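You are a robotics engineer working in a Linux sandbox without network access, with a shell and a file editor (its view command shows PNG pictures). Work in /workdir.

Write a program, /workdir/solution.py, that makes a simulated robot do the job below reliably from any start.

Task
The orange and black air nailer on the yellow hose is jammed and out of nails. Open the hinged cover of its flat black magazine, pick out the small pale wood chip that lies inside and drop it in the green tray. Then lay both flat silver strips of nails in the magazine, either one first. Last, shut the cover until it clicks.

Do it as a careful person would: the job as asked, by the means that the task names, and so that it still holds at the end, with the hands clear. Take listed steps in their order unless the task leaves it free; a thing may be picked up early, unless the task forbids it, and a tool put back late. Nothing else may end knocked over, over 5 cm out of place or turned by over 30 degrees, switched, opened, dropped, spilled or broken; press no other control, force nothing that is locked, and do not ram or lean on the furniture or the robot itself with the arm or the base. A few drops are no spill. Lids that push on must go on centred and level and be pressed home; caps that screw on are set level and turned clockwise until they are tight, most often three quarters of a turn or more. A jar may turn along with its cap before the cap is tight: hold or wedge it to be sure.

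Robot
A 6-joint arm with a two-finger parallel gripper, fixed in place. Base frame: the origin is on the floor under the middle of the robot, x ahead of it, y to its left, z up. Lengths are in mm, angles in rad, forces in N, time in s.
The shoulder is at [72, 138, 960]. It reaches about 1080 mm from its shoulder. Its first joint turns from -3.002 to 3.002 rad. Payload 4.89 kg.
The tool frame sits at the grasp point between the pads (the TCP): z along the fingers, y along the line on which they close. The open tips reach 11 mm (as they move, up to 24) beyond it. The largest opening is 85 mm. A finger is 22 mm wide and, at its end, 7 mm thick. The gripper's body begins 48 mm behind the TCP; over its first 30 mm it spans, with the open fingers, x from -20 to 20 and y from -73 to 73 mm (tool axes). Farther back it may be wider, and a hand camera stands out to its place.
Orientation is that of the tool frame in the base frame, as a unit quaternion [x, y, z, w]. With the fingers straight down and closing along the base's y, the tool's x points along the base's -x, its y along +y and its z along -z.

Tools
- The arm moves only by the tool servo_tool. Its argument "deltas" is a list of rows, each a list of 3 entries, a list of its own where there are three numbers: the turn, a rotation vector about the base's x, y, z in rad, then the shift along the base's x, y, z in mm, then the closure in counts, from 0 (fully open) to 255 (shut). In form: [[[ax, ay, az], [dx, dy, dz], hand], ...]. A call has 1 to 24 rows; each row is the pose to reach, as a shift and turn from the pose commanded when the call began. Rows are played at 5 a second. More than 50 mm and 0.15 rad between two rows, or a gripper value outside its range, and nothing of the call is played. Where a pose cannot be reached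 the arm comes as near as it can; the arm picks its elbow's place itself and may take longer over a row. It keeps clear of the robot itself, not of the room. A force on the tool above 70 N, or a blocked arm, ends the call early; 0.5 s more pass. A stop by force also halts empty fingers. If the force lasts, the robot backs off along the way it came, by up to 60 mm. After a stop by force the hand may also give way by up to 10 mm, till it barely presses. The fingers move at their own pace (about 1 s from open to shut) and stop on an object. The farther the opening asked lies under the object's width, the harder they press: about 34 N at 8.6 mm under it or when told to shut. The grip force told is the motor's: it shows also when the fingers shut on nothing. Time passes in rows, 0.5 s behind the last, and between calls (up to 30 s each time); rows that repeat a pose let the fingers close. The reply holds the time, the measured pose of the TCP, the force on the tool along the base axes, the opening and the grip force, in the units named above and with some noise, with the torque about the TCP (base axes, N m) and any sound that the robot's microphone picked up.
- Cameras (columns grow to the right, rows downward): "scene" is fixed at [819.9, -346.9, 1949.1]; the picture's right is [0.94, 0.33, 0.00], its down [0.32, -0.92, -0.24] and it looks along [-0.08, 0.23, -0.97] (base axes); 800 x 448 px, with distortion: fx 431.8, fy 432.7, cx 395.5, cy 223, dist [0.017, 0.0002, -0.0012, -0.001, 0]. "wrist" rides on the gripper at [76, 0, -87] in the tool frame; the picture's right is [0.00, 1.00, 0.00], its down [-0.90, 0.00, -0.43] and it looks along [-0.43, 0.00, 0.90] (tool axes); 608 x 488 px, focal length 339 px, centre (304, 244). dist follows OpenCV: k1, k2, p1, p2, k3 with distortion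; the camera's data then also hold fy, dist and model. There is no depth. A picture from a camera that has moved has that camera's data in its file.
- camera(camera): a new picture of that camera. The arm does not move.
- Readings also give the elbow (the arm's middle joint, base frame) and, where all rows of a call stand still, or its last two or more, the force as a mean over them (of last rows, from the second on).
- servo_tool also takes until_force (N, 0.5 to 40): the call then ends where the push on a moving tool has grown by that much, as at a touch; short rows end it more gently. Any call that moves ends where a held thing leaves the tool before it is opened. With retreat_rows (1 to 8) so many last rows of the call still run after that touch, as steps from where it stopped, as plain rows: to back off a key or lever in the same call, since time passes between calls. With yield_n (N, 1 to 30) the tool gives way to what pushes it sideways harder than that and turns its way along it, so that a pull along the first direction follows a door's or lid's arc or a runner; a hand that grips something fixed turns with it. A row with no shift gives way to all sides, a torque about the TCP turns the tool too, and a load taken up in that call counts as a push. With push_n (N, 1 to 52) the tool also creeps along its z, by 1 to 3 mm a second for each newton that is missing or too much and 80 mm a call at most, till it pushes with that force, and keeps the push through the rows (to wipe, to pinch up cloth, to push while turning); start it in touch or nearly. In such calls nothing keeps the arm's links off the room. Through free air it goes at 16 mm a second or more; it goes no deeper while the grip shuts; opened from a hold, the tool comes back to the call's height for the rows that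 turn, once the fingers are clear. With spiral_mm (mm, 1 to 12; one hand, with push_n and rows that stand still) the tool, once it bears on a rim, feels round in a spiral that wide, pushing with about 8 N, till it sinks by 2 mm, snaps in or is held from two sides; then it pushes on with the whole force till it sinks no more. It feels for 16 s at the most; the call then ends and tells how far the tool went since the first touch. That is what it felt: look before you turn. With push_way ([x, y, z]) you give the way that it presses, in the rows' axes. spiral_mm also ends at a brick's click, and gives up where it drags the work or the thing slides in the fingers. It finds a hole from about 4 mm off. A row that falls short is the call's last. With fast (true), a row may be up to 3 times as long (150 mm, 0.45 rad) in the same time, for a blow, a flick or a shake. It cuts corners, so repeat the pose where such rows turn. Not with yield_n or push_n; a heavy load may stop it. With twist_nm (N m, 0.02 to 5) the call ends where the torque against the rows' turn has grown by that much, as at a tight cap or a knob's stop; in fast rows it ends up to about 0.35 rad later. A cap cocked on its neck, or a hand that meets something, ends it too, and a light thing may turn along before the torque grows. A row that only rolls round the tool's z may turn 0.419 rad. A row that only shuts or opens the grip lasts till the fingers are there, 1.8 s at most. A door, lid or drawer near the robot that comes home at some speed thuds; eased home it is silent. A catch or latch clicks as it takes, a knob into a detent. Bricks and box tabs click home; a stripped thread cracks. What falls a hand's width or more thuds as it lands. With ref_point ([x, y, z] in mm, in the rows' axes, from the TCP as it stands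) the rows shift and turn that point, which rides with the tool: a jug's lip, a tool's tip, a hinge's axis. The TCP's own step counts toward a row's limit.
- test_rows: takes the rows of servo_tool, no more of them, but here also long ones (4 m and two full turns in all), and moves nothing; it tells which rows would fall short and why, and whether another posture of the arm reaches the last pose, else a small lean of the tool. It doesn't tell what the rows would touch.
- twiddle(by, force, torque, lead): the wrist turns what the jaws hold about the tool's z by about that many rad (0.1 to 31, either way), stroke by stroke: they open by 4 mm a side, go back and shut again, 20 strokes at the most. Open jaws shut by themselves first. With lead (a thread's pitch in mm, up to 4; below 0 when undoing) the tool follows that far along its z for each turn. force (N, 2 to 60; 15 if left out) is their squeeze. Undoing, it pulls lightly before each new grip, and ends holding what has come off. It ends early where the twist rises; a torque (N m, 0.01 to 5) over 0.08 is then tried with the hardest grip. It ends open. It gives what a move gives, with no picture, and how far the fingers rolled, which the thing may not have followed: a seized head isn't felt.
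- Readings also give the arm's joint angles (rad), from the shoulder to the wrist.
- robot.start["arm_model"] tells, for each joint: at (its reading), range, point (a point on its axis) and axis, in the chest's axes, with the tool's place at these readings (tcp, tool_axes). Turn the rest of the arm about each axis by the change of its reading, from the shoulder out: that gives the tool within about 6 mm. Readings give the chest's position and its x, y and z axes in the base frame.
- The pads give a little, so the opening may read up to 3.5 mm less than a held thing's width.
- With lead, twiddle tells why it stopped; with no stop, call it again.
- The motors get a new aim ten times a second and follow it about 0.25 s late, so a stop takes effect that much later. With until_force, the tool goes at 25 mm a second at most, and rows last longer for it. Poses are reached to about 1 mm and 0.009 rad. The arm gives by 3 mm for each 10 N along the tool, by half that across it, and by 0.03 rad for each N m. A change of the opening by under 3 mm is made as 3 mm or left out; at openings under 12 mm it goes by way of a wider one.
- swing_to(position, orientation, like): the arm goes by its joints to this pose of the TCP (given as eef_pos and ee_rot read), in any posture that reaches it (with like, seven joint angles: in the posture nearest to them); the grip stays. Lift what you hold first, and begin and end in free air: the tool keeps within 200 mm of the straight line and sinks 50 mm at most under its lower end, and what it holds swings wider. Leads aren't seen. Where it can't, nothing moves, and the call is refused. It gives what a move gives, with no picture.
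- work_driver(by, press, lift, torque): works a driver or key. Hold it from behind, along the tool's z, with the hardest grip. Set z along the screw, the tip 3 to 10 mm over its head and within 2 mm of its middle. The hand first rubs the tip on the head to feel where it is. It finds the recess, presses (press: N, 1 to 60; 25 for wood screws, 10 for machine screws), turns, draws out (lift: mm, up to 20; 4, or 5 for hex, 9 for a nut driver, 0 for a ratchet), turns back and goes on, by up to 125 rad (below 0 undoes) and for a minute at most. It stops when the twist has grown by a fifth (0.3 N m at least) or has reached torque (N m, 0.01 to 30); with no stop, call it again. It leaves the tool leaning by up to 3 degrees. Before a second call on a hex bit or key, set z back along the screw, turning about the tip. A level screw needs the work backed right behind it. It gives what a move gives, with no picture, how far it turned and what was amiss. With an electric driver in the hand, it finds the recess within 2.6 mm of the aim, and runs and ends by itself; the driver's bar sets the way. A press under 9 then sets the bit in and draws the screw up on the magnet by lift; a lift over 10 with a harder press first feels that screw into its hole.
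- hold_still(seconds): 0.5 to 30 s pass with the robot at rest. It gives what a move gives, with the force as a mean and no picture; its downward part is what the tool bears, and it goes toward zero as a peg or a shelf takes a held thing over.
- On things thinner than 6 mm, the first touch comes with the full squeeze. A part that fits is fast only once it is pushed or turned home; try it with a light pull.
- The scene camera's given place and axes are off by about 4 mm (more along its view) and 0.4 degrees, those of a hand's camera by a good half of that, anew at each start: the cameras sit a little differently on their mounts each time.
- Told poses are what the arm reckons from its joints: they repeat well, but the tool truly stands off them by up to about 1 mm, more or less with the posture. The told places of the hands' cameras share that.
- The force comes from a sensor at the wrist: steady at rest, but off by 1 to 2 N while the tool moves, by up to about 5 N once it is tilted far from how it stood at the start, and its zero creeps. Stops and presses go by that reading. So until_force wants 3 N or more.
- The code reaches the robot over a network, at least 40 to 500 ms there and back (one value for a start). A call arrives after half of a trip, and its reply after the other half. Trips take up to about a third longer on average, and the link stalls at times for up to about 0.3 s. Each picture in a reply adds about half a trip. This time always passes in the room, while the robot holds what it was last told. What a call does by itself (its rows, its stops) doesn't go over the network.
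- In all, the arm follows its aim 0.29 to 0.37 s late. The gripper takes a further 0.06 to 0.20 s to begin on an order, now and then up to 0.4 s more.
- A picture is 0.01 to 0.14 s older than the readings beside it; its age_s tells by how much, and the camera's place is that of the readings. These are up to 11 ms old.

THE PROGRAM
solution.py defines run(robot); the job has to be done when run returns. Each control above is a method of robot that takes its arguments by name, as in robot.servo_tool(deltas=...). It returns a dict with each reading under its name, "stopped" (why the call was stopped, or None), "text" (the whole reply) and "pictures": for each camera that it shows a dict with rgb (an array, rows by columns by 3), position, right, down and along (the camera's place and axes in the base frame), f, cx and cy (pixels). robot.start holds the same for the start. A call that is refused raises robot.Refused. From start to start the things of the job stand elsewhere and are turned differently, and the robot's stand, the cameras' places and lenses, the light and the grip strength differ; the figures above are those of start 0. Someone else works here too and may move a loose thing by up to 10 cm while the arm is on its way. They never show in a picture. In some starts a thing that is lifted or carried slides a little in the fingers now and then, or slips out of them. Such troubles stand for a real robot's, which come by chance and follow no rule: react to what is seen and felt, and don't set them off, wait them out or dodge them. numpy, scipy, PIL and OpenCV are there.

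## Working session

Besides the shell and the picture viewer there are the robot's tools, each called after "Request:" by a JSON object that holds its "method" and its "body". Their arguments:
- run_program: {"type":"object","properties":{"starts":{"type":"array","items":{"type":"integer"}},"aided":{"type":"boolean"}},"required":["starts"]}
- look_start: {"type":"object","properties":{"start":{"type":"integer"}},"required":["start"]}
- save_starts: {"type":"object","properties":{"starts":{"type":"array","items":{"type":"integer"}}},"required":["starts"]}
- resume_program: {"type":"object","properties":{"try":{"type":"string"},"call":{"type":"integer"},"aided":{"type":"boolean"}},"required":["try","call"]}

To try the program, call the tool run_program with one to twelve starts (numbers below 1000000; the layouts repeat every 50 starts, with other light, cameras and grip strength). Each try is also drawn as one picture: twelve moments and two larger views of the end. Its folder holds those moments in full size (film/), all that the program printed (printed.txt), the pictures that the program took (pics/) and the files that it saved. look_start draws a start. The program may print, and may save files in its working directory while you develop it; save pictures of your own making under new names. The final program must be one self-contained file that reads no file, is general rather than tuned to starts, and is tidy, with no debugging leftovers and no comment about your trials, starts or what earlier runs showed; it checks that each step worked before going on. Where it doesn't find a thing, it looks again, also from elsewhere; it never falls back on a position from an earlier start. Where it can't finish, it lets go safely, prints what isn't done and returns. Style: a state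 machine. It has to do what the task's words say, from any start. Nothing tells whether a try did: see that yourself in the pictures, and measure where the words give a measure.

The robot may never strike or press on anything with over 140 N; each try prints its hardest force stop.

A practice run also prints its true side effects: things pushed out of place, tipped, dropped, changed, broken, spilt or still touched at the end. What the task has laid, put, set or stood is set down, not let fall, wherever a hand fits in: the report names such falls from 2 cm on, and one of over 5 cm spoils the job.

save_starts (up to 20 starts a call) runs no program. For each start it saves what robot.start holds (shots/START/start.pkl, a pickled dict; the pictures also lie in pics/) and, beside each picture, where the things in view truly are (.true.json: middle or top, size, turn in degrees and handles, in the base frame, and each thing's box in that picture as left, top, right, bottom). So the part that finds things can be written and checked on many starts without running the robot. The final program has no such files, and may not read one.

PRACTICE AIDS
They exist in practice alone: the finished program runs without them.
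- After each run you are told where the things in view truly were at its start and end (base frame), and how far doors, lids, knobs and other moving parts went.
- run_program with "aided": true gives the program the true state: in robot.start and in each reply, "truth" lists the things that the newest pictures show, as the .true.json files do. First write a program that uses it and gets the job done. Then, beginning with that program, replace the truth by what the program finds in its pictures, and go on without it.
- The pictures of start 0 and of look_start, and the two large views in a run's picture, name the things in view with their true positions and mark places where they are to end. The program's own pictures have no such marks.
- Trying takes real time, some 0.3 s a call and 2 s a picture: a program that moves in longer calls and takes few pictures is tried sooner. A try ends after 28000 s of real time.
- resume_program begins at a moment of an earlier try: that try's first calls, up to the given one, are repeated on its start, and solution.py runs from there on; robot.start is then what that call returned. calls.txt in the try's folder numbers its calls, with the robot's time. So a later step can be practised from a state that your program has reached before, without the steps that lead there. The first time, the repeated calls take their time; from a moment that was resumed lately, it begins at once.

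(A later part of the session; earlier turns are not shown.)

```bash
cd /workdir && cat src/c_find.py
```

```text
# ---------------------------------------------------------------- finding things

Thing = namedtuple('Thing', 'centre yaw')
Edge = namedtuple('Edge', 'point yaw')      # yaw: the direction that leads onto the bench


class Nailer(namedtuple('Nailer', 'x y z yaw cover')):
    """Where the nailer lies, and the angle of its cover."""

    COVER = box((-67.7, 88.9), (-31.9, 31.9), (15.2, 18.6))
    TAB = box((-10.2, 29.3), (23.9, 32.2), (18.1, 35.2))
    NOSE = box((-107.0, -92.3), (-22.0, 49.6), (3.5, 17.9))
    MAGAZINE = box((-87.3, 88.7), (-32.4, 32.4), (-19.0, 13.9))
    BARREL = np.array([[-100.0 + 28.0 * np.cos(a), y, 10.0 + 28.0 * np.sin(a)]
                       for y in (-144.8, -17.5) for a in np.arange(20) * np.pi / 10])
    ORANGE = (False, True, False, False, True)
    FOOTPRINT = ((-130, -69, -170, -18), (-108, -90, -20, 50), (-90, 115, -122, 33))

    @property
    def bench(self):
        return self.z - FLOOR_HEIGHT

    def at(self, points):
        return turn('z', self.yaw).apply(points) + self[:3]

    def local(self, points):
        return (np.asarray(points) - self[:3]) @ turn('z', self.yaw).as_matrix()

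    def on_cover(self, points, angle):
        """Where points that ride on the shut cover are once it has turned by this angle."""
        return self.at(HINGE + turn('x', angle).apply(points - HINGE))

    def solids(self):
        return [self.on_cover(self.COVER, self.cover), self.on_cover(self.TAB, self.cover),
                self.at(self.NOSE), self.at(self.MAGAZINE), self.at(self.BARREL)]

    def covers(self, points, margin=0.0):
        x, y, _ = np.moveaxis(self.local(points), -1, 0)
        return np.any([rectangle(x0 - margin, x1 + margin, y0 - margin, y1 + margin)(x, y)
                       for x0, x1, y0, y1 in self.FOOTPRINT], axis=0)

    def in_channel(self, points, margin=0.0):
        return np.all(abs(self.local(points)[..., :2]) < np.array(CHANNEL) / 2 + margin, axis=-1)


def levelled(evidence, valid):
    """The evidence less its median, and nothing where the picture doesn't reach."""
    return np.where(valid, evidence - np.median(evidence[valid]), 0.0) if valid.any() else 0.0 * evidence


def spot_nailer(view, centre, half, yaws=range(0, 360, 8)):
    """The nailer's rough place from its orange barrel and grey parts, or None."""
    grid = Grid(np.add(centre, [0, 0, 18]), half, 4.0)
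    rgb, valid = view.top(grid)
    barrel = rectangle(-123, -75, -142, -24)
    magazine, handle = rectangle(-60, 84, -27, 27), rectangle(-60, 65, -112, -88)

    def bare(x, y):
        return (rectangle(-160, -137, -150, 40)(x, y) | rectangle(-80, 120, 44, 70)(x, y)
                | rectangle(100, 120, -60, 44)(x, y))

    red = np.clip(levelled(redness(rgb), valid), 0.0, 1.0)
    grey = np.clip(-levelled(warmth(rgb), valid), 0.0, 1.0)
    score, yaw = match(grid, [(red, 200, [(1.0, barrel), (-0.7, bare), (-0.4, magazine), (-0.4, handle)]),
                              (grey, 200, [(0.4, magazine), (0.2, handle), (-0.4, bare), (-0.2, barrel)])], yaws)
    best = peak(score)
    if score[best] < 0.45:
        return None
    return Nailer(*grid.points[best][:2], centre[2], wrap(yaw[best]), 0.0)


def guess_cover_angle(view, nailer):
    """The cover's angle at which its tab falls on the most orange."""
    angles = np.arange(0.0, FULLY_OPEN + 1, 5.0)
    inside = box((-5, 3, 10, 17, 25), (25, 30), (23, 28, 33))
    pixels = view.project(np.array([nailer.on_cover(inside, angle) for angle in angles]))
    orange = (np.clip(redness(sample(view.rgb, pixels)), 0, 1) * sample(view.clear, pixels)).mean(1)
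    return angles[orange.argmax()] if orange.max() > 0.4 else nailer.cover


def fit_nailer(views, guess, spread, **options):
    pose, mount, support = fit_outlines(views, lambda p: Nailer(*p).solids(), Nailer.ORANGE, guess, spread, **options)
    return Nailer(*pose), mount, support


def track_nailer(view, last, height_spread=0.0):
    """The nailer's exact pose in this view, even if it was shifted since; None if not seen."""
    guesses = [last]
    spotted = spot_nailer(view, last[:3], 320, last.yaw + np.arange(-48, 49, 6))
    if spotted:
        guesses.append(spotted._replace(cover=last.cover))
    guesses += [guess._replace(cover=guess_cover_angle(view, guess)) for guess in guesses]
    nailer, _, support = max((fit_nailer([view], guess, [10, 10, height_spread, 4, 10]) for guess in set(guesses)),
                             key=lambda fit: fit[2])
    return nailer if support > 0.45 else None


def white_balance(views, nailer):
    """Gains that make the cover's top a neutral grey."""
    top = nailer.on_cover(box(np.arange(-40, 80, 4), np.arange(-24, 10, 4), (20,)), nailer.cover)
    grey = np.median(np.vstack([sample(view.picture['rgb'].astype(np.float32), view.project(top))
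                                for view in views]), axis=0) + 2.0
    return grey.mean() / grey


def slab(size):
    return rectangle(-size[0] / 2, size[0] / 2, -size[1] / 2, size[1] / 2)


def find_tray(view, centre, half):
    """The green tray, with its centre on the bench, or None."""
    grid = Grid(np.add(centre, [0, 0, 0.7 * TRAY[2]]), half, 4.0)
    rgb, valid = view.top(grid)
    green = np.where(valid, np.clip(-2.5 * redness(rgb) - 2.0, -1, 1), 0.0)
    green = np.where(warmth(rgb) < -0.8, -1.0, green)
    score, yaw = match(grid, [(green, 150, [(1.0, slab(TRAY)), (-0.4, border(*TRAY[:2], 8, 24))])],
                       range(0, 180, 10))
    best = peak(score * ndimage.binary_dilation(green > 0.5, iterations=10))
    inside = Grid(grid.points[best], TRAY[1] / 2, 4.0, yaw[best])
    rgb, valid = view.top(inside)
    if score[best] < 0.3 or np.mean(valid & (redness(rgb) < -0.8)) < 0.2:
        return None
    return Thing(np.append(grid.points[best][:2], centre[2]), yaw[best])


def tray_holds(tray, points):
    offset = (points - tray.centre) @ turn('z', tray.yaw).as_matrix()
    return slab(np.subtract(TRAY, 14))(offset[..., 0], offset[..., 1])


def clearance(point, origin, yaw, limits):
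    """How far the point lies outside a rectangle with rounded corners, and in which direction."""
    x, y, _ = turn('z', -yaw).apply(point - origin)
    x0, x1, y0, y1 = np.add(limits, [6, -6, 6, -6])
    dx, dy = x - np.clip(x, x0, x1), y - np.clip(y, y0, y1)
    return np.hypot(dx, dy) - 6, yaw + np.degrees(np.arctan2(dy, dx))


def paleness(rgb):
    """Higher on the chip than on the magazine's floor, the bench or the tray."""
    return np.minimum(warmth(rgb), 0.8) + lightness(rgb)


def chip_contrast(view, top, yaw):
    """By how much a chip with its top at this place is paler than all of its four sides."""
    grid = Grid(top, 18, 0.5, yaw)
    rgb, valid = view.top(grid)
    halves = (-8, 0, -2.5, 2.5), (0, 8, -2.5, 2.5)
    sides = (13, 16, -3, 3), (-16, -13, -3, 3), (-8, 8, 7, 10), (-8, 8, -10, -7)
    inner, outer = ([np.median(paleness(rgb[cells])) for part in parts
                     if (cells := rectangle(*part)(grid.x, grid.y) & valid).sum() > 12] for parts in (halves, sides))
    return min(inner) - max(outer) if len(inner) == 2 and len(outer) >= 3 else 0.0


def find_chip(view, centre, half, allowed):
    """The pale chip lying at the height of `centre` where allowed(points) holds, or None."""
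    grid = Grid(np.add(centre, [0, 0, CHIP[2]]), half, 1.0)
    rgb, valid = view.top(grid)
    permitted = valid & allowed(grid.points)
    if not permitted.any():
        return None
    paler = paleness(rgb) - cv2.medianBlur(np.clip(30 * paleness(rgb), 0, 255).astype(np.uint8), 31) / 30.0
    tan = valid & (warmth(rgb) > 0.2) & (warmth(rgb) < 1.5) & (abs(redness(rgb)) < 0.6)
    pattern = [(1.0, slab(np.subtract(CHIP, 1.5))), (-1.0, border(*CHIP[:2], 2.5, 3))]
    score, yaw = match(grid, [(np.clip(paler, 0, 0.5) * tan, 20, pattern)], range(0, 180, 6))
    score *= permitted
    chips = []
    for _ in range(5):
        best = peak(score)
        if score[best] > 0.1:
            chips.append((chip_contrast(view, grid.points[best], yaw[best]), grid.points[best], yaw[best]))
        score[np.linalg.norm(grid.points - grid.points[best], axis=-1) < 10] = 0.0
    contrast, top, yaw = max(chips, key=lambda chip: chip[0], default=(0.0, None, None))
    return Thing(top - [0, 0, CHIP[2]], yaw) if contrast > 0.2 else None

DBG = []
def nails_along(views, band, length, width):
    """The places along this band, in half millimetres, that show the fine dark lines between nails."""
    grid = Grid(band.centre, length / 2, 0.5, band.yaw)
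    profile = 0.0
    for view in views:
        pixels = view.project(grid.points[abs(grid.y[:, 0]) < width / 2])
        light = cv2.blur(lightness(sample(view.rgb, pixels)), (1, 5))
        lines = cv2.morphologyEx(light, cv2.MORPH_BLACKHAT, np.ones((1, 7), np.uint8))
        profile = np.maximum(profile, np.sort(lines * (sample(view.clear, pixels) > 0.99), axis=0)[-7])
    DBG[:] = [profile]
    return grid.x[0][profile > 0.05]


def strip_solid(x, y, z, yaw):
    length, width, thickness = STRIP
    return turn('z', yaw).apply(box((-length / 2, length / 2), (-width / 2, width / 2), (0, thickness))) + [x, y, z]


def fit_strip(view, guess):
    pose, _, support = fit_outlines([view], lambda p: [strip_solid(*p)], [False],
                                    [*guess.centre, guess.yaw], [8, 8, 0, 6], reaches=(10, 5, 3))
    return Thing(pose[:3], wrap(pose[3], 180)) if support > 0.55 else None


def bench_top(rgb, permitted):
    """The cells inside the outline of the wide brown areas, and how much lighter than these each cell is."""
    brown = permitted & (warmth(rgb) > 0.5) & (abs(redness(rgb)) < 0.5)
    lighter = lightness(rgb) - (np.percentile(lightness(rgb)[brown], 35) if brown.any() else 0.0)
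    wide = ndimage.binary_opening(brown & (lighter < 0.6), np.ones((17, 17))).astype(np.uint8)
    if wide.any():
        cv2.fillConvexPoly(wide, cv2.convexHull(cv2.findNonZero(wide)), 1)
    return wide > 0, lighter


def find_strips(view, centre, half, allowed):
    """The nail strips that lie on the bench, at the height of `centre`, where allowed(points) holds."""
    grid = Grid(np.add(centre, [0, 0, STRIP[2]]), half, 2.5)
    rgb, valid = view.top(grid)
    permitted = valid & allowed(grid.points)
    top, lighter = bench_top(rgb, permitted)
    silver = (np.clip((0.7 - abs(warmth(rgb))) / 0.35, 0, 1) * (redness(rgb) > -0.7)
              * np.clip((lighter + 0.35) / 0.3, 0, 1))
    evidence = (silver - 0.5) * permitted * ndimage.binary_dilation(top, iterations=3)
    pattern = [(1.0, slab(np.subtract(STRIP, 4))), (-0.5, border(*STRIP[:2], 4, 8))]
    score, yaw = match(grid, [(evidence, 75, pattern)], range(0, 180, 5))
    score *= permitted * ndimage.binary_dilation(top, iterations=4)
    strips = []
    for _ in range(6):
        best = peak(score)
        if score[best] < 0.2:
            break
        guess = Thing(grid.points[best] - [0, 0, STRIP[2]], yaw[best])
        strip = fit_strip(view, guess); SC.append((score[best],strip))
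        if strip and all(np.linalg.norm(strip.centre - other.centre) > 12 for other in strips):
            strips.append(strip)
        score[strip_covers(guess, grid.points, 15)] = 0.0
    return strips


SC = []
def count_strips(views, nailer):
    """How many strips the channel shows, from the length over which nails are seen in it."""
    lined = nails_along(views, Thing(nailer.at([0, 0, 2]), nailer.yaw), 140, 30)
    return 0 if len(lined) < 25 else 1 if np.ptp(lined) < STRIP[0] + STAGGER / 2 else 2


def find_bench_edge(view, inside):
    """The first long straight step in colour on the way from `inside` toward the robot, or None."""
    grid = Grid(inside, 260, 1.0)
    rgb, valid = view.top(grid)
    colour = np.log(rgb + 4.0)
    step = np.linalg.norm(np.roll(colour, 2, axis=1) - np.roll(colour, -2, axis=1), axis=-1)
    step[~ndimage.minimum_filter(valid, 7)] = np.nan
    rows = np.arange(0, len(step), 4)
    columns = np.arange(grid.middle)
    slants = np.arange(-15.0, 15.1, 0.25)
    strength = np.zeros((len(slants), len(columns)))
    for number, slant in enumerate(slants):
        shift = np.round(-np.tan(np.radians(slant)) * (rows - grid.middle)).astype(int)
        lines = step[rows[:, None], np.clip(columns + shift[:, None], 0, None)]
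        seen = np.isfinite(lines).sum(0)
        ranked = np.sort(lines, axis=0)
        strength[number] = np.where(seen > 45, ranked[(0.35 * seen).astype(int), columns], 0.0)
    strong = np.flatnonzero(strength.max(0) > max(0.1, 0.3 * strength.max()))
    if not len(strong):
        return None
    strength[:, :max(strong[-1] - 6, 0)] = 0.0
    number, column = peak(strength)
    return Edge(grid.points[grid.middle, column], slants[number])


def inset(edge, points):
    """How far the points lie inside the bench's edge."""
    return (points - edge.point) @ heading(edge.yaw)


# ---------------------------------------------------------------- sliding a strip

def strip_covers(strip, points, margin):
    offset = (points - strip.centre) @ turn('z', strip.yaw).as_matrix()
    return slab(np.add(STRIP, 2 * margin))(offset[..., 0], offset[..., 1])


def plan_slide(view, strip, others, nailer, edge):
    """A way to slide the strip to the bench's edge, end first, clear of all else.

    Returns its cost and its poses, as (centre, angle from square to the edge).
    """
    grid = Grid(strip.centre, max(300.0, inset(edge, strip.centre) + 20), 5.0, edge.yaw)
    rgb, valid = view.top(grid)
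    depth = inset(edge, grid.points)
    top = valid & (depth > 8)
    strange = ((abs(levelled(warmth(rgb), top)) > 0.55) | (abs(levelled(redness(rgb), top)) > 0.6)
               | (levelled(lightness(rgb), top) > 0.6))
    blocked = ndimage.binary_opening(strange & top & ~strip_covers(strip, grid.points, 6), np.ones((2, 2)))
    blocked |= nailer.covers(grid.points)
    for other in others:
        blocked |= strip_covers(other, grid.points, 0)

    slant = wrap(strip.yaw - edge.yaw, 180)
    first = max(1, int(np.ceil(abs(slant) / 10)))
    angles = np.linspace(0.0, slant, first + 1)
    costs = []
    for angle in angles:
        patch = Grid(np.zeros(3), 65, grid.cell, -angle).points
        shape = slab(np.add(STRIP, 6))(patch[..., 0], patch[..., 1]).astype(np.uint8)
        touching = cv2.dilate(blocked.astype(np.uint8), shape)
        room = grid.cell * (ndimage.distance_transform_edt(1 - touching) - ndimage.distance_transform_edt(touching))
        costs.append(1.0 + (np.maximum(20.0 - room, 0) / 7) ** 2 + 2.0 * ~valid + (depth < 28) * abs(angle) / 10)

    moves = [(0, dr, dc) for dr in (-1, 0, 1) for dc in (-1, 0, 1) if dr or dc] + [(-1, 0, 0), (1, 0, 0)]
    start = (first, grid.middle, grid.middle)
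    queue, before = [(0.0, 0.0, start, None)], {}
    while queue:
        _, cost, node, parent = heapq.heappop(queue)
        if node in before:
            continue
        before[node] = parent
        if node[0] == 0 and abs(depth[node[1:]] - EDGE_INSET) <= grid.cell / 2:
            break
        for move in moves:
            level, row, column = after = tuple(a + b for a, b in zip(node, move))
            if not (0 <= level <= first and 0 <= min(row, column) and max(row, column) < len(depth)):
                continue
            if after not in before and depth[row, column] >= min(EDGE_INSET - grid.cell, depth[start[1:]]):
                total = cost + costs[level][row, column] * max(np.hypot(*move[1:]), 1.0)
                heapq.heappush(queue, (total + level + depth[row, column] / grid.cell, total, after, node))
    way = []
    while node:
        way.insert(0, (grid.points[node[1:]], angles[node[0]]))
        node = before[node]
    end = way[-1][0]
    return cost, way + [(end + (EDGE_INSET - inset(edge, end)) * heading(edge.yaw), 0.0)]
```

```bash
cd /workdir && cat src/d_arm.py
```

```text
# ---------------------------------------------------------------- the arm

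def hand(yaw, roll=0.0, pitch=0.0):
    """Fingers down and turned by yaw, then tipped about y and x. At yaw 0 they close along y."""
    return turn('x', roll) * turn('y', pitch) * turn('z', yaw) * Rotation.from_quat([0, 1, 0, 0])


def pointing(rotation):
    return rotation.apply([0.0, 0.0, 1.0])


def hand_yaw(rotation):
    """The hand's yaw, in the range that the wrist can turn through."""
    x, y, _ = rotation.apply([-1.0, 0.0, 0.0])
    return wrap(np.degrees(np.arctan2(y, x)) + 25.0) - 25.0


def lowest_corner(rotation):
    """From the middle of the fingertips to the part of them that a lean brings lowest."""
    across = rotation.apply([1.0, 0.0, 0.0])
    return -across * np.clip(40 * across[2], -7, 7)


def up(height):
    return np.array([0.0, 0.0, height])


class Arm:
    """Moves the fingertips. A pose is the point between the tips and the hand's rotation."""

    def __init__(self, robot):
        self.robot, self.reading = robot, robot.start
        self.asked = self.gap = self.opening
        self.aim = self.tcp, self.rotation
        self.clicked = False
        self.base = np.add(robot.start['chest position'], robot.start['arm_model']['point'][0])

    @property
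    def tcp(self):
        return np.array(self.reading['eef_pos'], float)

    @property
    def rotation(self):
        return Rotation.from_quat(self.reading['ee_rot'])

    @property
    def opening(self):
        return self.reading['gripper_width']

    @property
    def tip(self):
        return self.tcp + tip_reach(self.gap) * pointing(self.rotation)

    def holds(self, least, most):
        return least < self.opening < most and self.reading['grasp_force'] > 5.0

    def outward(self, tip):
        """The direction from the arm's base to the point, as a yaw."""
        x, y, _ = tip - self.base
        return np.degrees(np.arctan2(y, x))

    def reaches(self, tip, rotation):
        """Whether the elbow stays a little bent at this pose."""
        along = pointing(rotation)
        wrist = tip - (WRIST_TO_TCP + tip_reach(self.gap)) * along - self.base
        azimuth = np.arctan2(wrist[1], wrist[0]) - np.arcsin(min(ARM_OFFSET / np.hypot(*wrist[:2]), 1.0))
        across = heading(np.degrees(azimuth) + 90)
        link = np.cross(along, across)
        return np.linalg.norm(wrist - WRIST_LINK * link / np.linalg.norm(link) - ARM_OFFSET * across) < LONGEST_STRETCH

    def leaned(self, tip, rotation, level=False):
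        """The rotation, leaned away from the base by as little as brings the tip within reach.

        With `level` it leans about the closing line, so that both tips stay at one height.
        """
        axis, closing = heading(self.outward(tip) - 90), rotation.apply([0.0, 1.0, 0.0])
        if level:
            axis = np.copysign(1.0, axis @ closing) * closing
        for lean in range(0, 51, 3):
            result = Rotation.from_rotvec(np.radians(lean) * axis) * rotation
            if self.reaches(tip, result):
                break
        return result

    def play(self, rows, **stops):
        closure = int(np.clip(round(255 * (1 - self.asked / 85.0)), 0, 255))
        self.reading = self.robot.servo_tool(deltas=[[*row, closure] for row in rows], **stops)
        self.clicked |= any(line.startswith('heard') and 'click' in line for line in self.reading['text'].splitlines())

    def follow(self, poses, opening=None, step=40.0, swing=7.0, in_touch=False, **stops):
        """Go through the poses in rows of `step` mm and `swing` degrees. False if stopped early.

        In touch the arm gives, so the way is then reckoned from the last aim, not from the reading.
        """
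        if opening is not None:
            self.asked = self.gap = opening
        origin = self.aim if in_touch else (self.tcp, self.rotation)
        way, (place, rotation) = [], origin
        for tip, goal in poses:
            shift = tip - tip_reach(self.gap) * pointing(goal) - place
            spin = (goal * rotation.inv()).as_rotvec()
            count = max(1, int(np.ceil(max(np.linalg.norm(shift) / step, np.degrees(np.linalg.norm(spin)) / swing))))
            way += [(place + shift * k / count, Rotation.from_rotvec(spin * k / count) * rotation)
                    for k in range(1, count + 1)]
            place, rotation = way[-1]
        for first in range(0, len(way), 24):
            part = way[first:first + 24]
            self.play([[(goal * origin[1].inv()).as_rotvec().tolist(), (point - origin[0]).tolist()]
                       for point, goal in part], **stops)
            origin = self.aim = part[-1]
            if self.reading['stopped'] or 'out of reach' in self.reading['text']:
                self.aim = self.tcp, self.rotation
                return False
        return True

    def move(self, tip, rotation=None, **options):
        return self.follow([(tip, self.rotation if rotation is None else rotation)], **options)

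    def feel(self, tip, rotation=None, step=2.0, force=3.0):
        """Creep toward the point. True if something was touched on the way."""
        self.move(tip, rotation, step=step, until_force=force)
        return 'force' in (self.reading['stopped'] or '')

    def fingers(self, opening):
        """Open or shut the fingers where they are."""
        self.asked = opening
        self.play([[[0, 0, 0], [0, 0, 0]]] * 3)
        self.gap = self.opening

    def withdraw(self, distance):
        """Back off along the fingers."""
        tip, rotation = self.tip - distance * pointing(self.rotation), self.rotation
        return self.move(tip, rotation, step=10) or self.move(tip, rotation, step=10)

    def travel(self, tip, rotation, height, opening=None, step=40.0):
        """Rise to `height`, cross over and come down to the pose."""
        above = np.append(tip[:2], max(tip[2], height))
        if self.tip[2] < height - 10:
            raised = np.append(self.tip[:2], height)
            self.move(raised, self.leaned(raised, self.rotation))
        way = [(above, self.leaned(above, rotation)), (tip, rotation)]
        start, end = hand_yaw(self.rotation), hand_yaw(rotation)
        if abs(end - start) > 120:
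            halfway = (self.tip + above) / 2
            way.insert(0, (halfway, self.leaned(halfway, hand((start + end) / 2))))
        return self.follow(way, opening, step)
```

```bash
cd /workdir && cat src/e_job.py
```

```text
# ---------------------------------------------------------------- the job

class NailerLost(Exception):
    """The nailer isn't where it was last seen, nor near there."""


class Job:
    """The state machine. Each state does one step, checks it and returns the next state."""

    MOST_VISITS = 14

    def __init__(self, robot):
        self.robot, self.arm = robot, Arm(robot)
        self.mount, self.gains, self.calibrated = np.zeros(6), 1.0, False
        self.nailer = self.tray = self.edge = None
        self.chip_place = None      # where the chip was lost, if it was
        self.strip = self.slide = self.strip_top = self.grip_offset = None
        self.chip_out = self.chip_in_tray = self.strips_in = self.shut = False
        self.strips_set_down = self.strips_seen = 0

    def run(self):
        state, visits = self.locate_nailer, Counter()
        while state and visits[state] < self.MOST_VISITS:
            visits[state] += 1
            try:
                state = state()
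            except NailerLost:
                self.let_go()
                state = self.locate_nailer
            except self.robot.Refused as refusal:
                print('A move was refused:', refusal)
                self.let_go()
                state = self.locate_nailer
        self.let_go()
        self.report()

    def next_task(self):
        if not self.calibrated:
            return self.calibrate
        if self.strips_in:
            return self.shut_cover
        if self.nailer.cover < FULLY_OPEN - 6:
            return self.open_cover
        return self.choose_strip if self.chip_out else self.pick_chip

    def let_go(self):
        """Set down whatever is in the hand, and lift the hand clear."""
        arm = self.arm
        if arm.holds(3, 60):
            arm.feel(arm.tip - up(120), step=4)
            arm.fingers(arm.opening + 6)
        if arm.tip[2] < self.safe_height:
            arm.withdraw(30)
            raised = np.append(arm.tip[:2], self.safe_height)
            arm.move(raised, arm.leaned(raised, arm.rotation))

    def report(self):
        left = [text for text, done in (('the chip is not seen in the tray', self.chip_in_tray),
                                        (f'{self.strips_seen} of 2 strips seen in the magazine', self.strips_seen == 2),
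                                        ('the cover is not clicked shut on them', self.shut)) if not done]
        print('Not done: ' + '; '.join(left) if left else 'Done.')

    # ---- looking

    @property
    def safe_height(self):
        """A height of the fingertips that clears the open cover."""
        return (self.nailer.bench if self.nailer else USUAL_BENCH_HEIGHT) + 130.0

    def grasp(self, yaw, roll=0.0, pitch=0.0):
        """A rotation of the hand, given in the nailer's axes."""
        return turn('z', self.nailer.yaw) * hand(yaw, roll, pitch)

    def picture(self):
        picture = self.robot.camera(camera='wrist')['pictures']['wrist']
        return View(picture, self.mount, self.gains, self.arm.opening)

    def overview(self):
        return View(self.robot.camera(camera='scene')['pictures']['scene'])

    def look_from(self, tip, rotation, opening=None):
        self.arm.travel(tip, self.arm.leaned(tip, rotation), self.safe_height, opening)
        return self.picture()

    def nailer_stayed(self, view, slack):
        """Update the nailer's pose from the view; True if it is within `slack` mm of the old one."""
        nailer = track_nailer(view, self.nailer)
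        if nailer is None:
            return False
        ends = box((-90, 90), (0,), (0,))
        shift = np.linalg.norm(nailer.at(ends) - self.nailer.at(ends), axis=1).max()
        self.nailer = nailer
        return shift < slack

    def look_at_nailer(self, place, yaw, roll=0.0, opening=None):
        """A view from this place over the nailer, following it if it has been moved."""
        for _ in range(3):
            view = self.look_from(self.nailer.at(place), self.grasp(yaw, roll), opening)
            if self.nailer_stayed(view, 20):
                return view
        raise NailerLost

    def views_about(self, centre, height=200.0):
        """Views of the place, then of its surroundings."""
        for shift, yaw in (((0, 0), 0), ((0, 0), -90), ((-60, 160), 0), ((-60, -160), 0), ((100, 0), 0)):
            yield self.look_from(centre + [*shift, height], hand(yaw))

    # ---- finding the nailer

    def search_views(self):
        yield self.overview()
        for place in ((600, -150), (600, -450), (600, 200), (450, -150), (750, -150)):
            yield self.look_from(np.array([*place, USUAL_BENCH_HEIGHT + 300]), hand(0), 85)

    def locate_nailer(self):
        """Find the nailer from afar, and confirm it from above."""
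        centre = [700.0, -100.0, self.nailer.z if self.calibrated else USUAL_BENCH_HEIGHT + FLOOR_HEIGHT]
        for view in self.search_views():
            rough = spot_nailer(view, centre, 700)
            view = rough and self.look_from(rough.at([-50, -30, 210]), hand(0), 85)
            nailer = rough and track_nailer(view, rough, height_spread=0 if self.calibrated else 15)
            if nailer:
                self.nailer = nailer
                return self.next_task()
        return None

    def calibrate(self):
        """Fit the nailer's pose and the wrist camera's mount together, to views from five sides."""
        stations = (((-50, -30, 210), 0), ((0, -20, 130), -90), ((-20, 0, 110), 0), ((0, 10, 110), 90),
                    ((10, 59, 60), 90, -55))
        views = [self.look_at_nailer(*station) for station in stations]
        shut = self.nailer.cover < 15
        nailer, mount, support = fit_nailer(
            views, self.nailer._replace(cover=0.0) if shut else self.nailer, [10, 10, 10, 4, 0.5 if shut else 10],
            mount_spread=[2, 2, 4, 0.3, 0.3, 0.3], reaches=(20, 14, 10, 8, 6, 4, 3, 3))
        if support < 0.45:
            return self.locate_nailer
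        self.nailer, self.mount, self.calibrated = nailer, mount, True
        if shut:
            self.gains = white_balance(views[:4], nailer)
        return self.next_task()

    # ---- the cover

    def open_cover(self):
        if self.nailer.cover < 40:
            self.pull_tab()
        if self.nailer.cover >= 40:
            self.push_cover_upright()
        self.look_at_nailer((0, 30, 115), 90, opening=40)
        return self.next_task()

    def pull_tab(self):
        """Take the tab by its ends and swing the cover half open."""
        arm = self.arm

        def pose(angle):
            return self.nailer.on_cover(np.array([10.0, 22.5, 32.0]), angle), self.grasp(90, angle - 55)

        start = max(self.nailer.cover, 0.0) if self.nailer.cover > 4 else 0.0
        tip, rotation = pose(start)
        arm.travel(tip - 45 * pointing(rotation), rotation, self.safe_height, opening=58)
        if not self.nailer_stayed(self.picture(), 8):
            return
        tip, rotation = pose(start)
        blocked = arm.feel(tip - 2.6 * pointing(rotation), rotation, step=5, force=6)
        if not blocked:
            arm.fingers(0)
            if arm.holds(34, 44):
                angles = [start + lift for lift in (1, 2, 3, 4, 5, 7)] + [*np.arange(start + 10, 50, 4), 50, 50]
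                arm.follow([pose(angle) for angle in angles], in_touch=True)
            arm.fingers(58)
        arm.withdraw(40)
        self.nailer_stayed(self.picture(), 8)

    def push_cover_upright(self):
        """Push the half-open cover to its stop from below, with the corner of the shut fingertips."""
        rotation = self.grasp(90, -55)

        def pose(angle, back=(0, 0, 0)):
            corner = self.nailer.on_cover(np.array([10.0, 22.0, 15.0]), angle)
            return corner - rotation.apply([11.0, 0.0, 0.0]) + turn('z', self.nailer.yaw).apply(back), rotation

        start = self.nailer.cover - 10
        self.arm.follow([pose(start, (0, 45, 60)), pose(start, (0, 35, 15))], opening=0)
        self.arm.follow([pose(angle) for angle in (*np.arange(start, FULLY_OPEN, 6), FULLY_OPEN + 1.5)], step=8)
        self.arm.withdraw(50)

    def shut_cover(self):
        """Swing the cover down with the shut fingertips and press it until it clicks."""
        arm = self.arm
        self.look_at_nailer((-20, 10, 115), 0)
        rotation = self.grasp(0, 0, -10)

        def behind(angle, clearance):
            height = 20 + 7 * np.sin(np.radians(angle)) + clearance
            return self.nailer.on_cover(np.array([-35.0, 20.0, height]), angle), rotation

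        start = max(self.nailer.cover, 5.0)
        arm.travel(*behind(start, 12), self.safe_height, opening=0)
        arm.clicked = False
        arm.follow([behind(angle, 0) for angle in (*np.arange(start, 5, -8), 5, 5)], step=10)
        for force in (15, 28, 42):
            if not arm.clicked:
                arm.feel(arm.tip - up(12 + force / 2), step=1.5, force=force)
                arm.move(behind(5, 0)[0], rotation, step=5)
        self.look_at_nailer((-20, -20, 130), -90)
        self.shut = arm.clicked and self.nailer.cover < 4
        return None if self.shut else self.shut_cover

    # ---- the chip

    def chip_in_channel(self):
        for yaw in (-90, 90):
            view = self.look_at_nailer((0, 10, 115), yaw, opening=30)
            chip = find_chip(view, self.nailer[:3], 90, lambda points: self.nailer.in_channel(points, -2))
            if chip:
                return chip
        return None

    def chip_on_bench(self):
        """Look for the chip round where it was lost, then round the nailer."""
        for place in (self.chip_place, self.nailer[:3]):
            centre = np.append(place[:2], self.nailer.bench)
            for view in self.views_about(centre, 150):
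                chip = find_chip(view, centre, 240, lambda points: ~self.nailer.covers(points))
                if chip:
                    return chip
        return None

    def pick_chip(self):
        """Pinch the chip by its long sides, wherever it lies."""
        arm = self.arm
        chip = self.chip_in_channel()
        if chip is None and self.chip_place is not None:
            chip = self.chip_on_bench()
        if chip is None or self.tray and tray_holds(self.tray, chip.centre):
            self.chip_out, self.chip_in_tray = True, chip is not None
            return self.next_task()
        spot, rotation, opening = self.chip_grasp(chip)
        arm.travel(spot + up(35), rotation, self.safe_height, opening)
        seen = chip.centre
        chip = find_chip(self.picture(), seen, 40, lambda points: np.linalg.norm(points - seen, axis=-1) < 25)
        self.chip_place = spot = self.chip_grasp(chip)[0] if chip else spot
        arm.move(spot + up(14), rotation, step=5, until_force=3)
        if arm.tip[2] < spot[2] + 17 and arm.feel(spot - up(6), rotation) and arm.tip[2] < spot[2] + 9:
            arm.move(arm.tip - up(0.5))
            arm.fingers(0)
        arm.move(np.append(arm.tip[:2], spot[2] + 32), step=10)
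        if arm.holds(4, 23):
            return self.drop_chip
        self.let_go()
        return self.pick_chip

    def chip_grasp(self, chip):
        """Where to set the fingertips for the chip, the hand's rotation and its opening.

        The fingers close across the chip, unless a wall or the arm's reach rules their direction.
        """
        nailer, tray, spot, yaw = self.nailer, self.tray, chip.centre, chip.yaw
        walls = [clearance(spot, nailer[:3], nailer.yaw, limits) for limits in nailer.FOOTPRINT]
        if tray:
            walls.append(clearance(spot, *tray, np.repeat(TRAY[:2], 2) * [-0.5, 0.5, -0.5, 0.5]))
        room, away = min(walls)
        if nailer.in_channel(spot):
            spot, yaw = nailer.at(np.clip(nailer.local(spot), (-55, -13, 0), (55, 13, 0))), nailer.yaw + 90
        elif room < 45:
            spot, yaw = spot + np.clip(15 - room, 0, 11) * heading(away), away
        elif not self.arm.reaches(spot + up(35), hand(0)):
            yaw = self.arm.outward(spot) + 30
        skew = wrap(chip.yaw - yaw, 180)
        yaw = wrap(yaw + np.clip(wrap(skew, 90), -12, 12) + 90, 180) - 90
        rotation = self.arm.leaned(spot + up(35), hand(yaw), level=True)
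        return spot - lowest_corner(rotation) * [1, 1, 0], rotation, 22 if abs(skew) < 20 else 32

    def seek_tray(self):
        centre = np.append(self.nailer[:2], self.nailer.bench)
        tray = find_tray(self.overview(), centre, 600)
        if tray is None:
            for view in self.views_about(self.nailer.at([100, 200, -FLOOR_HEIGHT]), 250):
                tray = find_tray(view, centre, 600)
                if tray:
                    break
        return tray

    def drop_chip(self):
        """Carry the chip over the tray, let it go just above the floor and see that it lies there."""
        arm = self.arm
        tray = self.seek_tray()
        for _ in range(4):
            if tray is None or not arm.holds(4, 23):
                break
            self.tray = tray
            spot = tray.centre + up(20)
            hover = spot + up(32)
            rotation = arm.leaned(hover, hand(arm.outward(spot) - 150))
            if self.nailer.in_channel(arm.tip):
                arm.move(self.nailer.at([self.nailer.local(arm.tip)[0], 70, 32]), step=20)
            if not arm.holds(4, 23) or not arm.travel(hover, rotation, hover[2], step=20):
                break
            tray = find_tray(self.picture(), self.tray.centre, 260) or self.seek_tray()
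            if tray and np.linalg.norm(tray.centre - self.tray.centre) < 22:
                arm.feel(spot, rotation, step=5)
                arm.fingers(arm.opening + 8)
                arm.move(hover, rotation, step=20)
                self.chip_in_tray = self.chip_out = self.chip_seen_in(tray)
                break
        if self.chip_in_tray:
            return self.next_task()
        self.chip_place = arm.tip
        self.let_go()
        return self.pick_chip

    def chip_seen_in(self, tray):
        for height, yaw in ((90, -150), (150, -90)):
            place = tray.centre + up(height)
            rotation = self.arm.leaned(place, hand(self.arm.outward(place) + yaw))
            self.arm.travel(place, rotation, place[2], opening=70)
            if find_chip(self.picture(), tray.centre + up(4), 110, lambda points: tray_holds(tray, points)):
                return True
        return False

    # ---- the strips

    def find_edge(self):
        """The bench's front edge, once two views from different places agree on it."""
        inside, edges = self.nailer.at([-100, -120, -FLOOR_HEIGHT]), []
        for shift, yaw in (((-20, -40, 190), -90), ((-30, -50, 290), 0), ((-70, 30, 230), -90), ((-90, 0, 250), 0)):
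            edge = find_bench_edge(self.look_from(inside + shift, hand(yaw), 85), inside)
            for other in edges if edge else []:
                if abs(inset(other, edge.point)) < 3.5 and abs(other.yaw - edge.yaw) < 1.5:
                    return Edge((edge.point + other.point) / 2, (edge.yaw + other.yaw) / 2)
            edges += [edge] if edge else []
        return None

    def on_bench(self, points):
        return (inset(self.edge, points) > 0) & ~self.nailer.covers(points)

    def choose_strip(self):
        """Find the strips on the bench, and pick the one that slides to the edge most easily."""
        self.edge = self.edge or self.find_edge()
        if self.edge is None:
            return self.choose_strip
        centre = self.nailer.at([-150, -170, -FLOOR_HEIGHT])
        for shift in ((0, 0), (-20, 230), (-60, -170), (150, 230), (130, -100)):
            view = self.look_from(centre + [*shift, 290], hand(0), 85)
            self.nailer_stayed(view, 20)
            strips = find_strips(view, centre + [*shift, 0], 420, self.on_bench)
            if strips:
                plans = [(*plan_slide(view, strip, [s for s in strips if s is not strip], self.nailer, self.edge), strip)
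                         for strip in strips]
                _, self.slide, self.strip = min(plans, key=lambda plan: plan[0])
                return self.slide_strip if self.arm.reaches(self.strip.centre + up(25), hand(0)) else self.fetch_strip
        self.strips_in = self.strips_seen > 0
        return self.shut_cover if self.strips_in else None

    def strip_near(self, centre, slack):
        """The strip within `slack` mm of this place in a new picture, or None."""
        def near(points):
            return np.linalg.norm((points - centre)[..., :2], axis=-1) < slack + 60
        strips = find_strips(self.picture(), np.append(centre[:2], self.nailer.bench), 160, near)
        strips = [strip for strip in strips if np.linalg.norm((strip.centre - centre)[:2]) < slack]
        return min(strips, key=lambda strip: np.linalg.norm(strip.centre - centre), default=None)

    def drag(self, start, shift, rotation):
        """Set the fingertips on what lies at `start`, and draw it along."""
        arm = self.arm
        start = start - lowest_corner(rotation) * [1, 1, 0]
        arm.travel(start + up(30), rotation, self.safe_height, opening=14)
        if arm.feel(start - up(8), rotation):
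            pressed = arm.tip - up(2)
            arm.follow([(pressed, rotation), (pressed + shift, rotation)], step=6, in_touch=True)
        arm.withdraw(40)

    def fetch_strip(self):
        """Draw a strip that the upright hand can't reach toward the robot."""
        centre, outward = self.strip.centre, self.arm.outward(self.strip.centre)
        self.drag(centre, -50 * heading(outward), self.arm.leaned(centre + up(30), hand(outward - 160), level=True))
        return self.choose_strip

    def slide_strip(self):
        """Press both fingertips on the strip and slide it until one end stands out over the edge."""
        arm, slant = self.arm, self.slide[0][1]
        beside_cover = slab((300, 280))(*self.nailer.local(self.strip.centre)[:2])
        square = self.edge.yaw + (90 if slant < 0 and not beside_cover else -90)
        hover = self.strip.centre + up(65)
        arm.travel(hover, arm.leaned(hover, hand(square + slant)), self.safe_height, opening=76)
        strip = self.strip_near(self.strip.centre, 25)
        if strip is None or abs(wrap(strip.yaw - self.strip.yaw, 180)) > 8:
            return self.choose_strip
        rotation = hand(square + slant + wrap(strip.yaw - self.strip.yaw, 180))
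        arm.follow([(strip.centre + up(25), rotation), (strip.centre + up(8), rotation)], step=15)
        if not arm.feel(strip.centre - up(6), rotation) or arm.tip[2] > strip.centre[2] + 7:
            return self.choose_strip
        self.strip_top = arm.tip[2]
        fading = np.linspace(1, 0, len(self.slide))[:, None] * (strip.centre - self.strip.centre)
        centres = np.array([centre for centre, _ in self.slide]) + fading
        centres[-1] -= np.clip(inset(self.edge, strip.centre) - EDGE_INSET, -SLIDE_LAG, SLIDE_LAG) * heading(self.edge.yaw)
        centres[:, 2] = self.strip_top - 3.5
        way = [(centre, hand(square + angle)) for centre, (_, angle) in zip(centres, self.slide)]
        arm.follow([(centres[0], rotation)] + way[1:] + way[-1:], step=8, swing=6, in_touch=True)
        arm.withdraw(20)
        return self.pick_strip

    def pick_strip(self):
        """Grip the end that stands out by its two edges, and lift the strip."""
        arm, goal = self.arm, self.slide[-1][0]
        arm.travel(goal + up(65), hand(self.edge.yaw), goal[2] + 65, opening=42)
        strip = self.strip_near(goal, 40)
        if strip is None:
            return self.choose_strip
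        depth, skew = inset(self.edge, strip.centre), wrap(strip.yaw - self.edge.yaw, 180)
        self.grip_offset, yaw = max(GRIP_OFFSET, depth + 17 + abs(skew) / 2), self.edge.yaw + skew
        if self.grip_offset > 41 or abs(skew) > 12:
            return self.choose_strip
        spot = np.append((strip.centre - self.grip_offset * heading(yaw))[:2], self.strip_top)
        arm.move(spot + up(12), hand(yaw), step=20)
        if arm.feel(spot - up(GRIP_DEPTH), hand(yaw), step=3, force=4):
            return self.choose_strip
        arm.fingers(27)
        arm.move(arm.tip + up(16) + 8 * heading(yaw), step=6)
        return self.lay_strip if arm.holds(29, 35) else self.choose_strip

    def lay_strip(self):
        """Carry the strip round the nailer's nose and set it down in the magazine.

        The hand leans away from the open cover, and the lower fingertip feels for the floor.
        """
        arm = self.arm

        def pose(x, y, z, roll=0.0):
            return self.nailer.at([x, y, z]), self.grasp(0, roll)

        x, y, _ = self.nailer.local(arm.tip)
        lane, height = (-228, 22) if x < -235 else (min(x + 20, -165), 52)
        along, across = STAGGER * (min(self.strips_seen, 1) - 0.5) - self.grip_offset, LAY_SHIFT
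        way = [pose(lane, y, height), pose(lane, 85, height), pose(along, 85, height)]
        arm.follow(way + [pose(along, 45, 31, LAY_ROLL)], step=30)
        for _ in range(4):
            if not arm.holds(29, 35):
                return self.check_strips
            if self.nailer_stayed(self.picture(), 8):
                arm.move(*pose(along, across, 31, LAY_ROLL), step=12)
                if not arm.holds(29, 35):
                    return self.check_strips
                before = np.array(arm.reading['wrist_force'])
                arm.feel(*pose(along, across, 2, LAY_ROLL), step=2.5)
                if self.nailer.local(arm.tip)[2] < 13.5:
                    break
                across += 2.0 if (arm.reading['wrist_force'] - before) @ heading(self.nailer.yaw + 90) > 1 else -2.0
            arm.follow([(arm.tip + up(max(0.0, 31 - self.nailer.local(arm.tip)[2])), arm.rotation),
                        pose(along, 45, 31, LAY_ROLL)], step=15)
        else:
            raise NailerLost
        self.strips_set_down += arm.holds(29, 35)
        arm.fingers(36)
        arm.move(arm.tip + up(15) + 3 * heading(self.nailer.yaw + 90), step=5)
        arm.withdraw(50)
        return self.check_strips

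    def check_strips(self):
        """Count the strips in the magazine; they are all in once eye and hand agree on two."""
        views = [self.look_at_nailer((0, 0, 110), -90, opening=40), self.look_at_nailer((-20, 10, 110), 0)]
        on_rim = nails_along(views, Thing(self.nailer.at([0, 30, 15]), self.nailer.yaw), 140, 6)
        if len(on_rim) > 25:
            start, inward = self.nailer.at([np.median(on_rim), 30, 15]), heading(self.nailer.yaw - 90)
            self.drag(start, 35 * inward, self.grasp(-90))
            return self.check_strips
        self.strips_seen = count_strips(views, self.nailer)
        self.strips_in = self.strips_seen == 2 and self.strips_set_down >= 2
        return self.next_task()


def run(robot):
    Job(robot).run()
```

```bash
cd /workdir && cat dev/ed.py dev/hook.py dev/keys.py dev/plan.py dev/inject.py dev/judge.py lg.sh dev/show.py; ls runs | tail -20
```

```text
class Ed:
    def __init__(s,f): s.f='/workdir/src/'+f; s.s=open(s.f).read()
    def __enter__(s): return s
    def __exit__(s,t,*a):
        if t is None: open(s.f,'w').write(s.s)
    def rep(s,a,b):
        assert s.s.count(a)==1,(s.s.count(a),a); s.s=s.s.replace(a,b)
    def cut(s,a,b,new):
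        i=s.s.index(a); j=s.s.index(b,i); s.s=s.s[:i]+new+s.s[j:]


# ======== development logging
import pickle, functools, traceback
np.set_printoptions(precision=1, suppress=True, linewidth=250)
_D = dict(state='', n=0, truth={}, job=None, calls=0)
def log(*x):
    with open('log.txt', 'a') as f: print(*x, file=f)
def _fmt(r):
    if isinstance(r, Nailer): return 'N' + str(np.array(r))
    if isinstance(r, (Thing, Edge)): return f'{np.array(r[0])}@{r[1]:.1f}'
    if isinstance(r, list): return '[' + ', '.join(map(_fmt, r)) + ']'
    return str(r)
def _tr(l):
    out = []
    for t in l.get('truth', []):
        n = t['name']
        if n == 'nailer magazine': out.append(f"M{t['top']}@{t['yaw']-90:.0f}")
        if n == 'nailer magazine cover': out.append(f"cov{t['now']}")
        if n in ('wood chip', 'brad strip', 'sorting tray'): out.append(f"{n.split()[1]}{[int(v) for v in t['centre']]}@{t['yaw']:.0f}/{t['tilt']}")
    return ' '.join(sorted(out)).replace('.0,', ',').replace('.0]', ']')
class _Robot:
    def __init__(s, r): s.r = r; s.start = r.start; s.Refused = r.Refused
    def servo_tool(s, **kw):
        l = s.r.servo_tool(**kw); _D['calls'] += 1; j = _D['job']; R = Rotation.from_quat(l['ee_rot'])
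        tip = np.array(l['eef_pos']) + tip_reach(l['gripper_width']) * pointing(R)
        ex = [x[:60] for x in l['text'].split('\n') if x.startswith(('heard', 'stopped', 'out of'))]
        tr = _tr(l); new = tr != _D.get('last'); _D['last'] = tr
        log(f"  #{_D['calls']} t{l['time_s']:.0f}", j.nailer.local(tip) if j.nailer else tip, f"yaw{hand_yaw(R):.0f}", 'F', np.array(l['wrist_force']), 'w', l['gripper_width'], 'g', l['grasp_force'], *ex, tr if new else '')
        return l
    def camera(s, camera):
        l = s.r.camera(camera=camera); _D['n'] += 1; _D['calls'] += 1; j = _D['job']
        p = dict(l['pictures'][camera]); 
        pickle.dump(dict(pic=p, truth=l.get('truth'), opening=j.arm.opening, state=_D['state'], mount=j.mount, gains=j.gains, nailer=j.nailer and tuple(j.nailer), cam=camera, tip=j.arm.tip, quat=j.arm.rotation.as_quat(), laid=j.strips_set_down), open(f"v{_D['n']:02d}.pkl", 'wb'))
        _D['last'] = _tr(l); log(f"  PIC {_D['n']} {camera}", _D['last'])
        return l
    def __getattr__(s, k): return getattr(s.r, k)
def _wrap(name):
    f = globals()[name]
    def g(*a, **k):
        r = f(*a, **k); log('     ', name, _fmt(r) if name != 'plan_slide' else (round(r[0]), len(r[1]), r[1][-1][0])); return r
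    globals()[name] = g
for _n in ('track_nailer', 'find_tray', 'find_chip', 'find_strips', 'find_bench_edge', 'plan_slide', 'count_strips', 'strip_in_hand'):
    if _n in globals(): _wrap(_n)
def _state(name):
    f = getattr(Job, name)
    @functools.wraps(f)
    def g(self, *a):
        _D['state'] = name; log('STATE', name); r = f(self, *a)
        if name == 'calibrate': log('     CAL', _fmt(self.nailer), np.round(self.mount, 2).tolist(), np.round(self.gains, 2).tolist())
        return r
    setattr(Job, name, g)
for _n in ('locate_nailer', 'calibrate', 'fetch_strip', 'open_cover', 'pick_chip', 'drop_chip', 'choose_strip', 'slide_strip', 'pick_strip', 'lay_strip', 'check_strips', 'shut_cover', 'recover_strip', 'nudge_strip', 'locate_tray', 'check_chip'):
    if hasattr(Job, _n): _state(_n)
def run(robot):
    j = _D['job'] = Job(_Robot(robot)); j.run()
_KEYS = {(1075, 39): 0, (1072, 50): 1, (1077, 48): 2, (856, -17): 3, (1074, 79): 4, (963, 77): 5, (852, -75): 6, (825, -175): 7, (1080, 32): 8, (1068, 99): 9, (987, 43): 10, (910, 50): 11, (991, 127): 12, (929, 41): 13, (985, 36): 14, (983, 55): 15, (957, 23): 16, (998, 9): 17, (1029, 7): 18, (920, -16): 19, (1061, 2): 20, (881, 91): 21, (1053, 69): 22, (1004, 56): 23, (953, 8): 24, (953, 74): 25, (976, 116): 26, (989, 79): 27, (1038, 68): 28, (946, 126): 29}
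_PLAN = {20: ((40, 50, -5, -180), [(None, 36), (None, 20)]), 21: ((60, 12, 15, -130), [(None, 44), (None, 28)]), 22: ((150, 60, 0, -110), [(-100, 85), (None, 14)]),
         23: ((-50, -10, 15, 0), [(None, 32), (None, 24)]), 24: ((75, 150, 25, -100), [(-228, -120), (None, 40)]), 25: ((30, 90, 20, -45), [(-45, 85), (None, 4)])}
# plan: layout -> (chip drop place in nailer axes or None, [strip drop places])
_INJ = dict(chip=None, strips=[])
_follow = Arm.follow
def _inj_follow(self, poses, *a, **k):
    j = _D['job']
    if _D['state'] == 'drop_chip' and _INJ['chip'] is not None and self.holds(4, 23):
        x, y, z, yaw = _INJ['chip']; _INJ['chip'] = None
        _follow(self, [(j.nailer.at([0, 70, 40]), self.rotation)] * (abs(y) > 20) + [(p := j.nailer.at([x, y, 40]), self.leaned(p, j.grasp(yaw))), (q := j.nailer.at([x, y, z]), self.leaned(p, j.grasp(yaw)))])
        self.fingers(20); _follow(self, [(p, self.rotation)]); self.fingers(0); log('  INJECT chip'); return False
    if _D['state'] == 'lay_strip' and _INJ['strips'] and self.holds(29, 35):
        x, y = _INJ['strips'][0]; goal = j.nailer.local(poses[-1][0])
        if x is None and goal[1] < 0:
            _follow(self, [(j.nailer.at([goal[0], y, 31]), poses[-1][1])], step=12)
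        elif x is not None and len(poses) == 4:
            _follow(self, poses[:2 if y > 60 else 1] + [(j.nailer.at([x, y, 22]), poses[0][1])], step=30)
        else:
            return _follow(self, poses, *a, **k)
        _INJ['strips'].pop(0); self.fingers(42); _follow(self, [(self.tip + up(25), self.rotation)]); self.fingers(27); log('  INJECT strip'); return False
    return _follow(self, poses, *a, **k)
Arm.follow = _inj_follow
_run = run
def run(robot):
    t = [t for t in robot.start['truth'] if t['name'] == 'sorting tray'][0]['centre']
    chip, strips = _PLAN[_KEYS[int(t[0]), int(t[1])]]; _INJ.update(chip=chip, strips=list(strips))
    _run(robot)
exec(open('/workdir/dev/data.py').read())
import re
AB=dict(locate_nailer='L',calibrate='K',open_cover='O',pick_chip='c',drop_chip='d',choose_strip='?',slide_strip='s',pick_strip='p',lay_strip='y',check_strips='v',shut_cover='Z',fetch_strip='G',clear_rim='R')
for r in runs(*sys.argv[1:]):
    L=open(f'/workdir/runs/{r}/log.txt').read().split('\n'); D=load(r)
    seq=''; st=''; F={}; touch=[]; ev=[]
    for l in L:
        if l.startswith('STATE'): st=AB.get(l.split()[1],'X'); seq+=st
        m=re.match(r'\s+#(\d+) t\d+ \[(.*?)\] yaw\S+ F \[(.*?)\] w (\S+)',l)
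        if m:
            p=np.array(m[2].split(),float); f=np.linalg.norm(np.array(m[3].split(),float)); F[st]=max(F.get(st,0),f)
            if st=='y' and 'force' in l: touch.append(float(p[2]))
            if 'left the tool' in l: ev.append(f'{st}:slip#{m[1]}')
            if 'thud' in l: ev.append(f'{st}:thud#{m[1]}')
            if 'out of' in l or 'blocked' in l: ev.append(f'{st}:reach#{m[1]}')
    cal=[d for d in D if d['state']=='open_cover'][:1]
    err=np.array(cal[0]['nailer'])[:4]-cal[0]['N'][:4] if cal and cal[0]['N'] is not None else None
    ins=None; chip=None
    for d in D:
        if d['N'] is not None and d['N'][4]>80: ins=[(*Nailer(*d['N']).local(t['centre']).round().astype(int).tolist(),t['tilt']) for t in d['T'].get('brad strip',[])]
        if 'wood chip' in d['T'] and 'sorting tray' in d['T']:
            t=d['T']['sorting tray'][0]; chip=((np.array(d['T']['wood chip'][0]['centre'])-t['centre'])@turn('z',t['yaw']).as_matrix()).round().astype(int).tolist()
    print(r[4:].replace('start',''),seq,'| cal',err,'| F',' '.join(f'{k}{v:.0f}' for k,v in F.items() if v>5),'| touch',touch,'| strips',ins,'chip',chip,*ev,'|',open(f'/workdir/runs/{r}/printed.txt').read().strip()[-60:])
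#!/bin/bash
# lg.sh run from-pattern nlines [keep-pattern]
sed -E 's/: the force on the tool changed.{0,22}/ FORCE/; s/stopped in row/stop/' runs/$1/log.txt | awk -v p="$2" '$0~p{f=1} f' | head -${3:-30} | python3 -c "
import sys,re
keep='${4:-M cov}'.split()
for l in sys.stdin:
    l=l.rstrip()
    for k in ('M','cov','chip','strip','tray'):
        if k not in keep: l=re.sub(r' '+k+(r'-?[\d.]+' if k=='cov' else r'\[[^\]]*\]@\S*'),'',l)
    print(re.sub(r' +',' ',l)[:190])"
# show.py out cols scale run:idx ...
exec(open('/workdir/dev/data.py').read())
import subprocess
fs=[]
for k,a in enumerate(sys.argv[4:]):
    r,i=a.split(':'); r=runs(r.replace('_','_start'))[0]
    d=pickle.load(open(f'/workdir/runs/{r}/v{int(i):02d}.pkl','rb'))
    f=f'/tmp/s{k}.png'; im=np.ascontiguousarray(d['pic']['rgb'][:,:,::-1]); cv2.putText(im,a,(5,15),0,0.5,(255,255,255)); cv2.imwrite(f,im); fs.append(f)
subprocess.run(['python','/workdir/dev/mont.py','/workdir/v/'+sys.argv[1],*sys.argv[2:4],*fs])
016_start55
016_start57
016_start58
016_start67
017_start59
017_start60
017_start61
017_start62
017_start63
017_start65
017_start66
017_start67
017_start68
017_start69
018_start70
018_start71
018_start72
018_start73
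018_start74
018_start75
```

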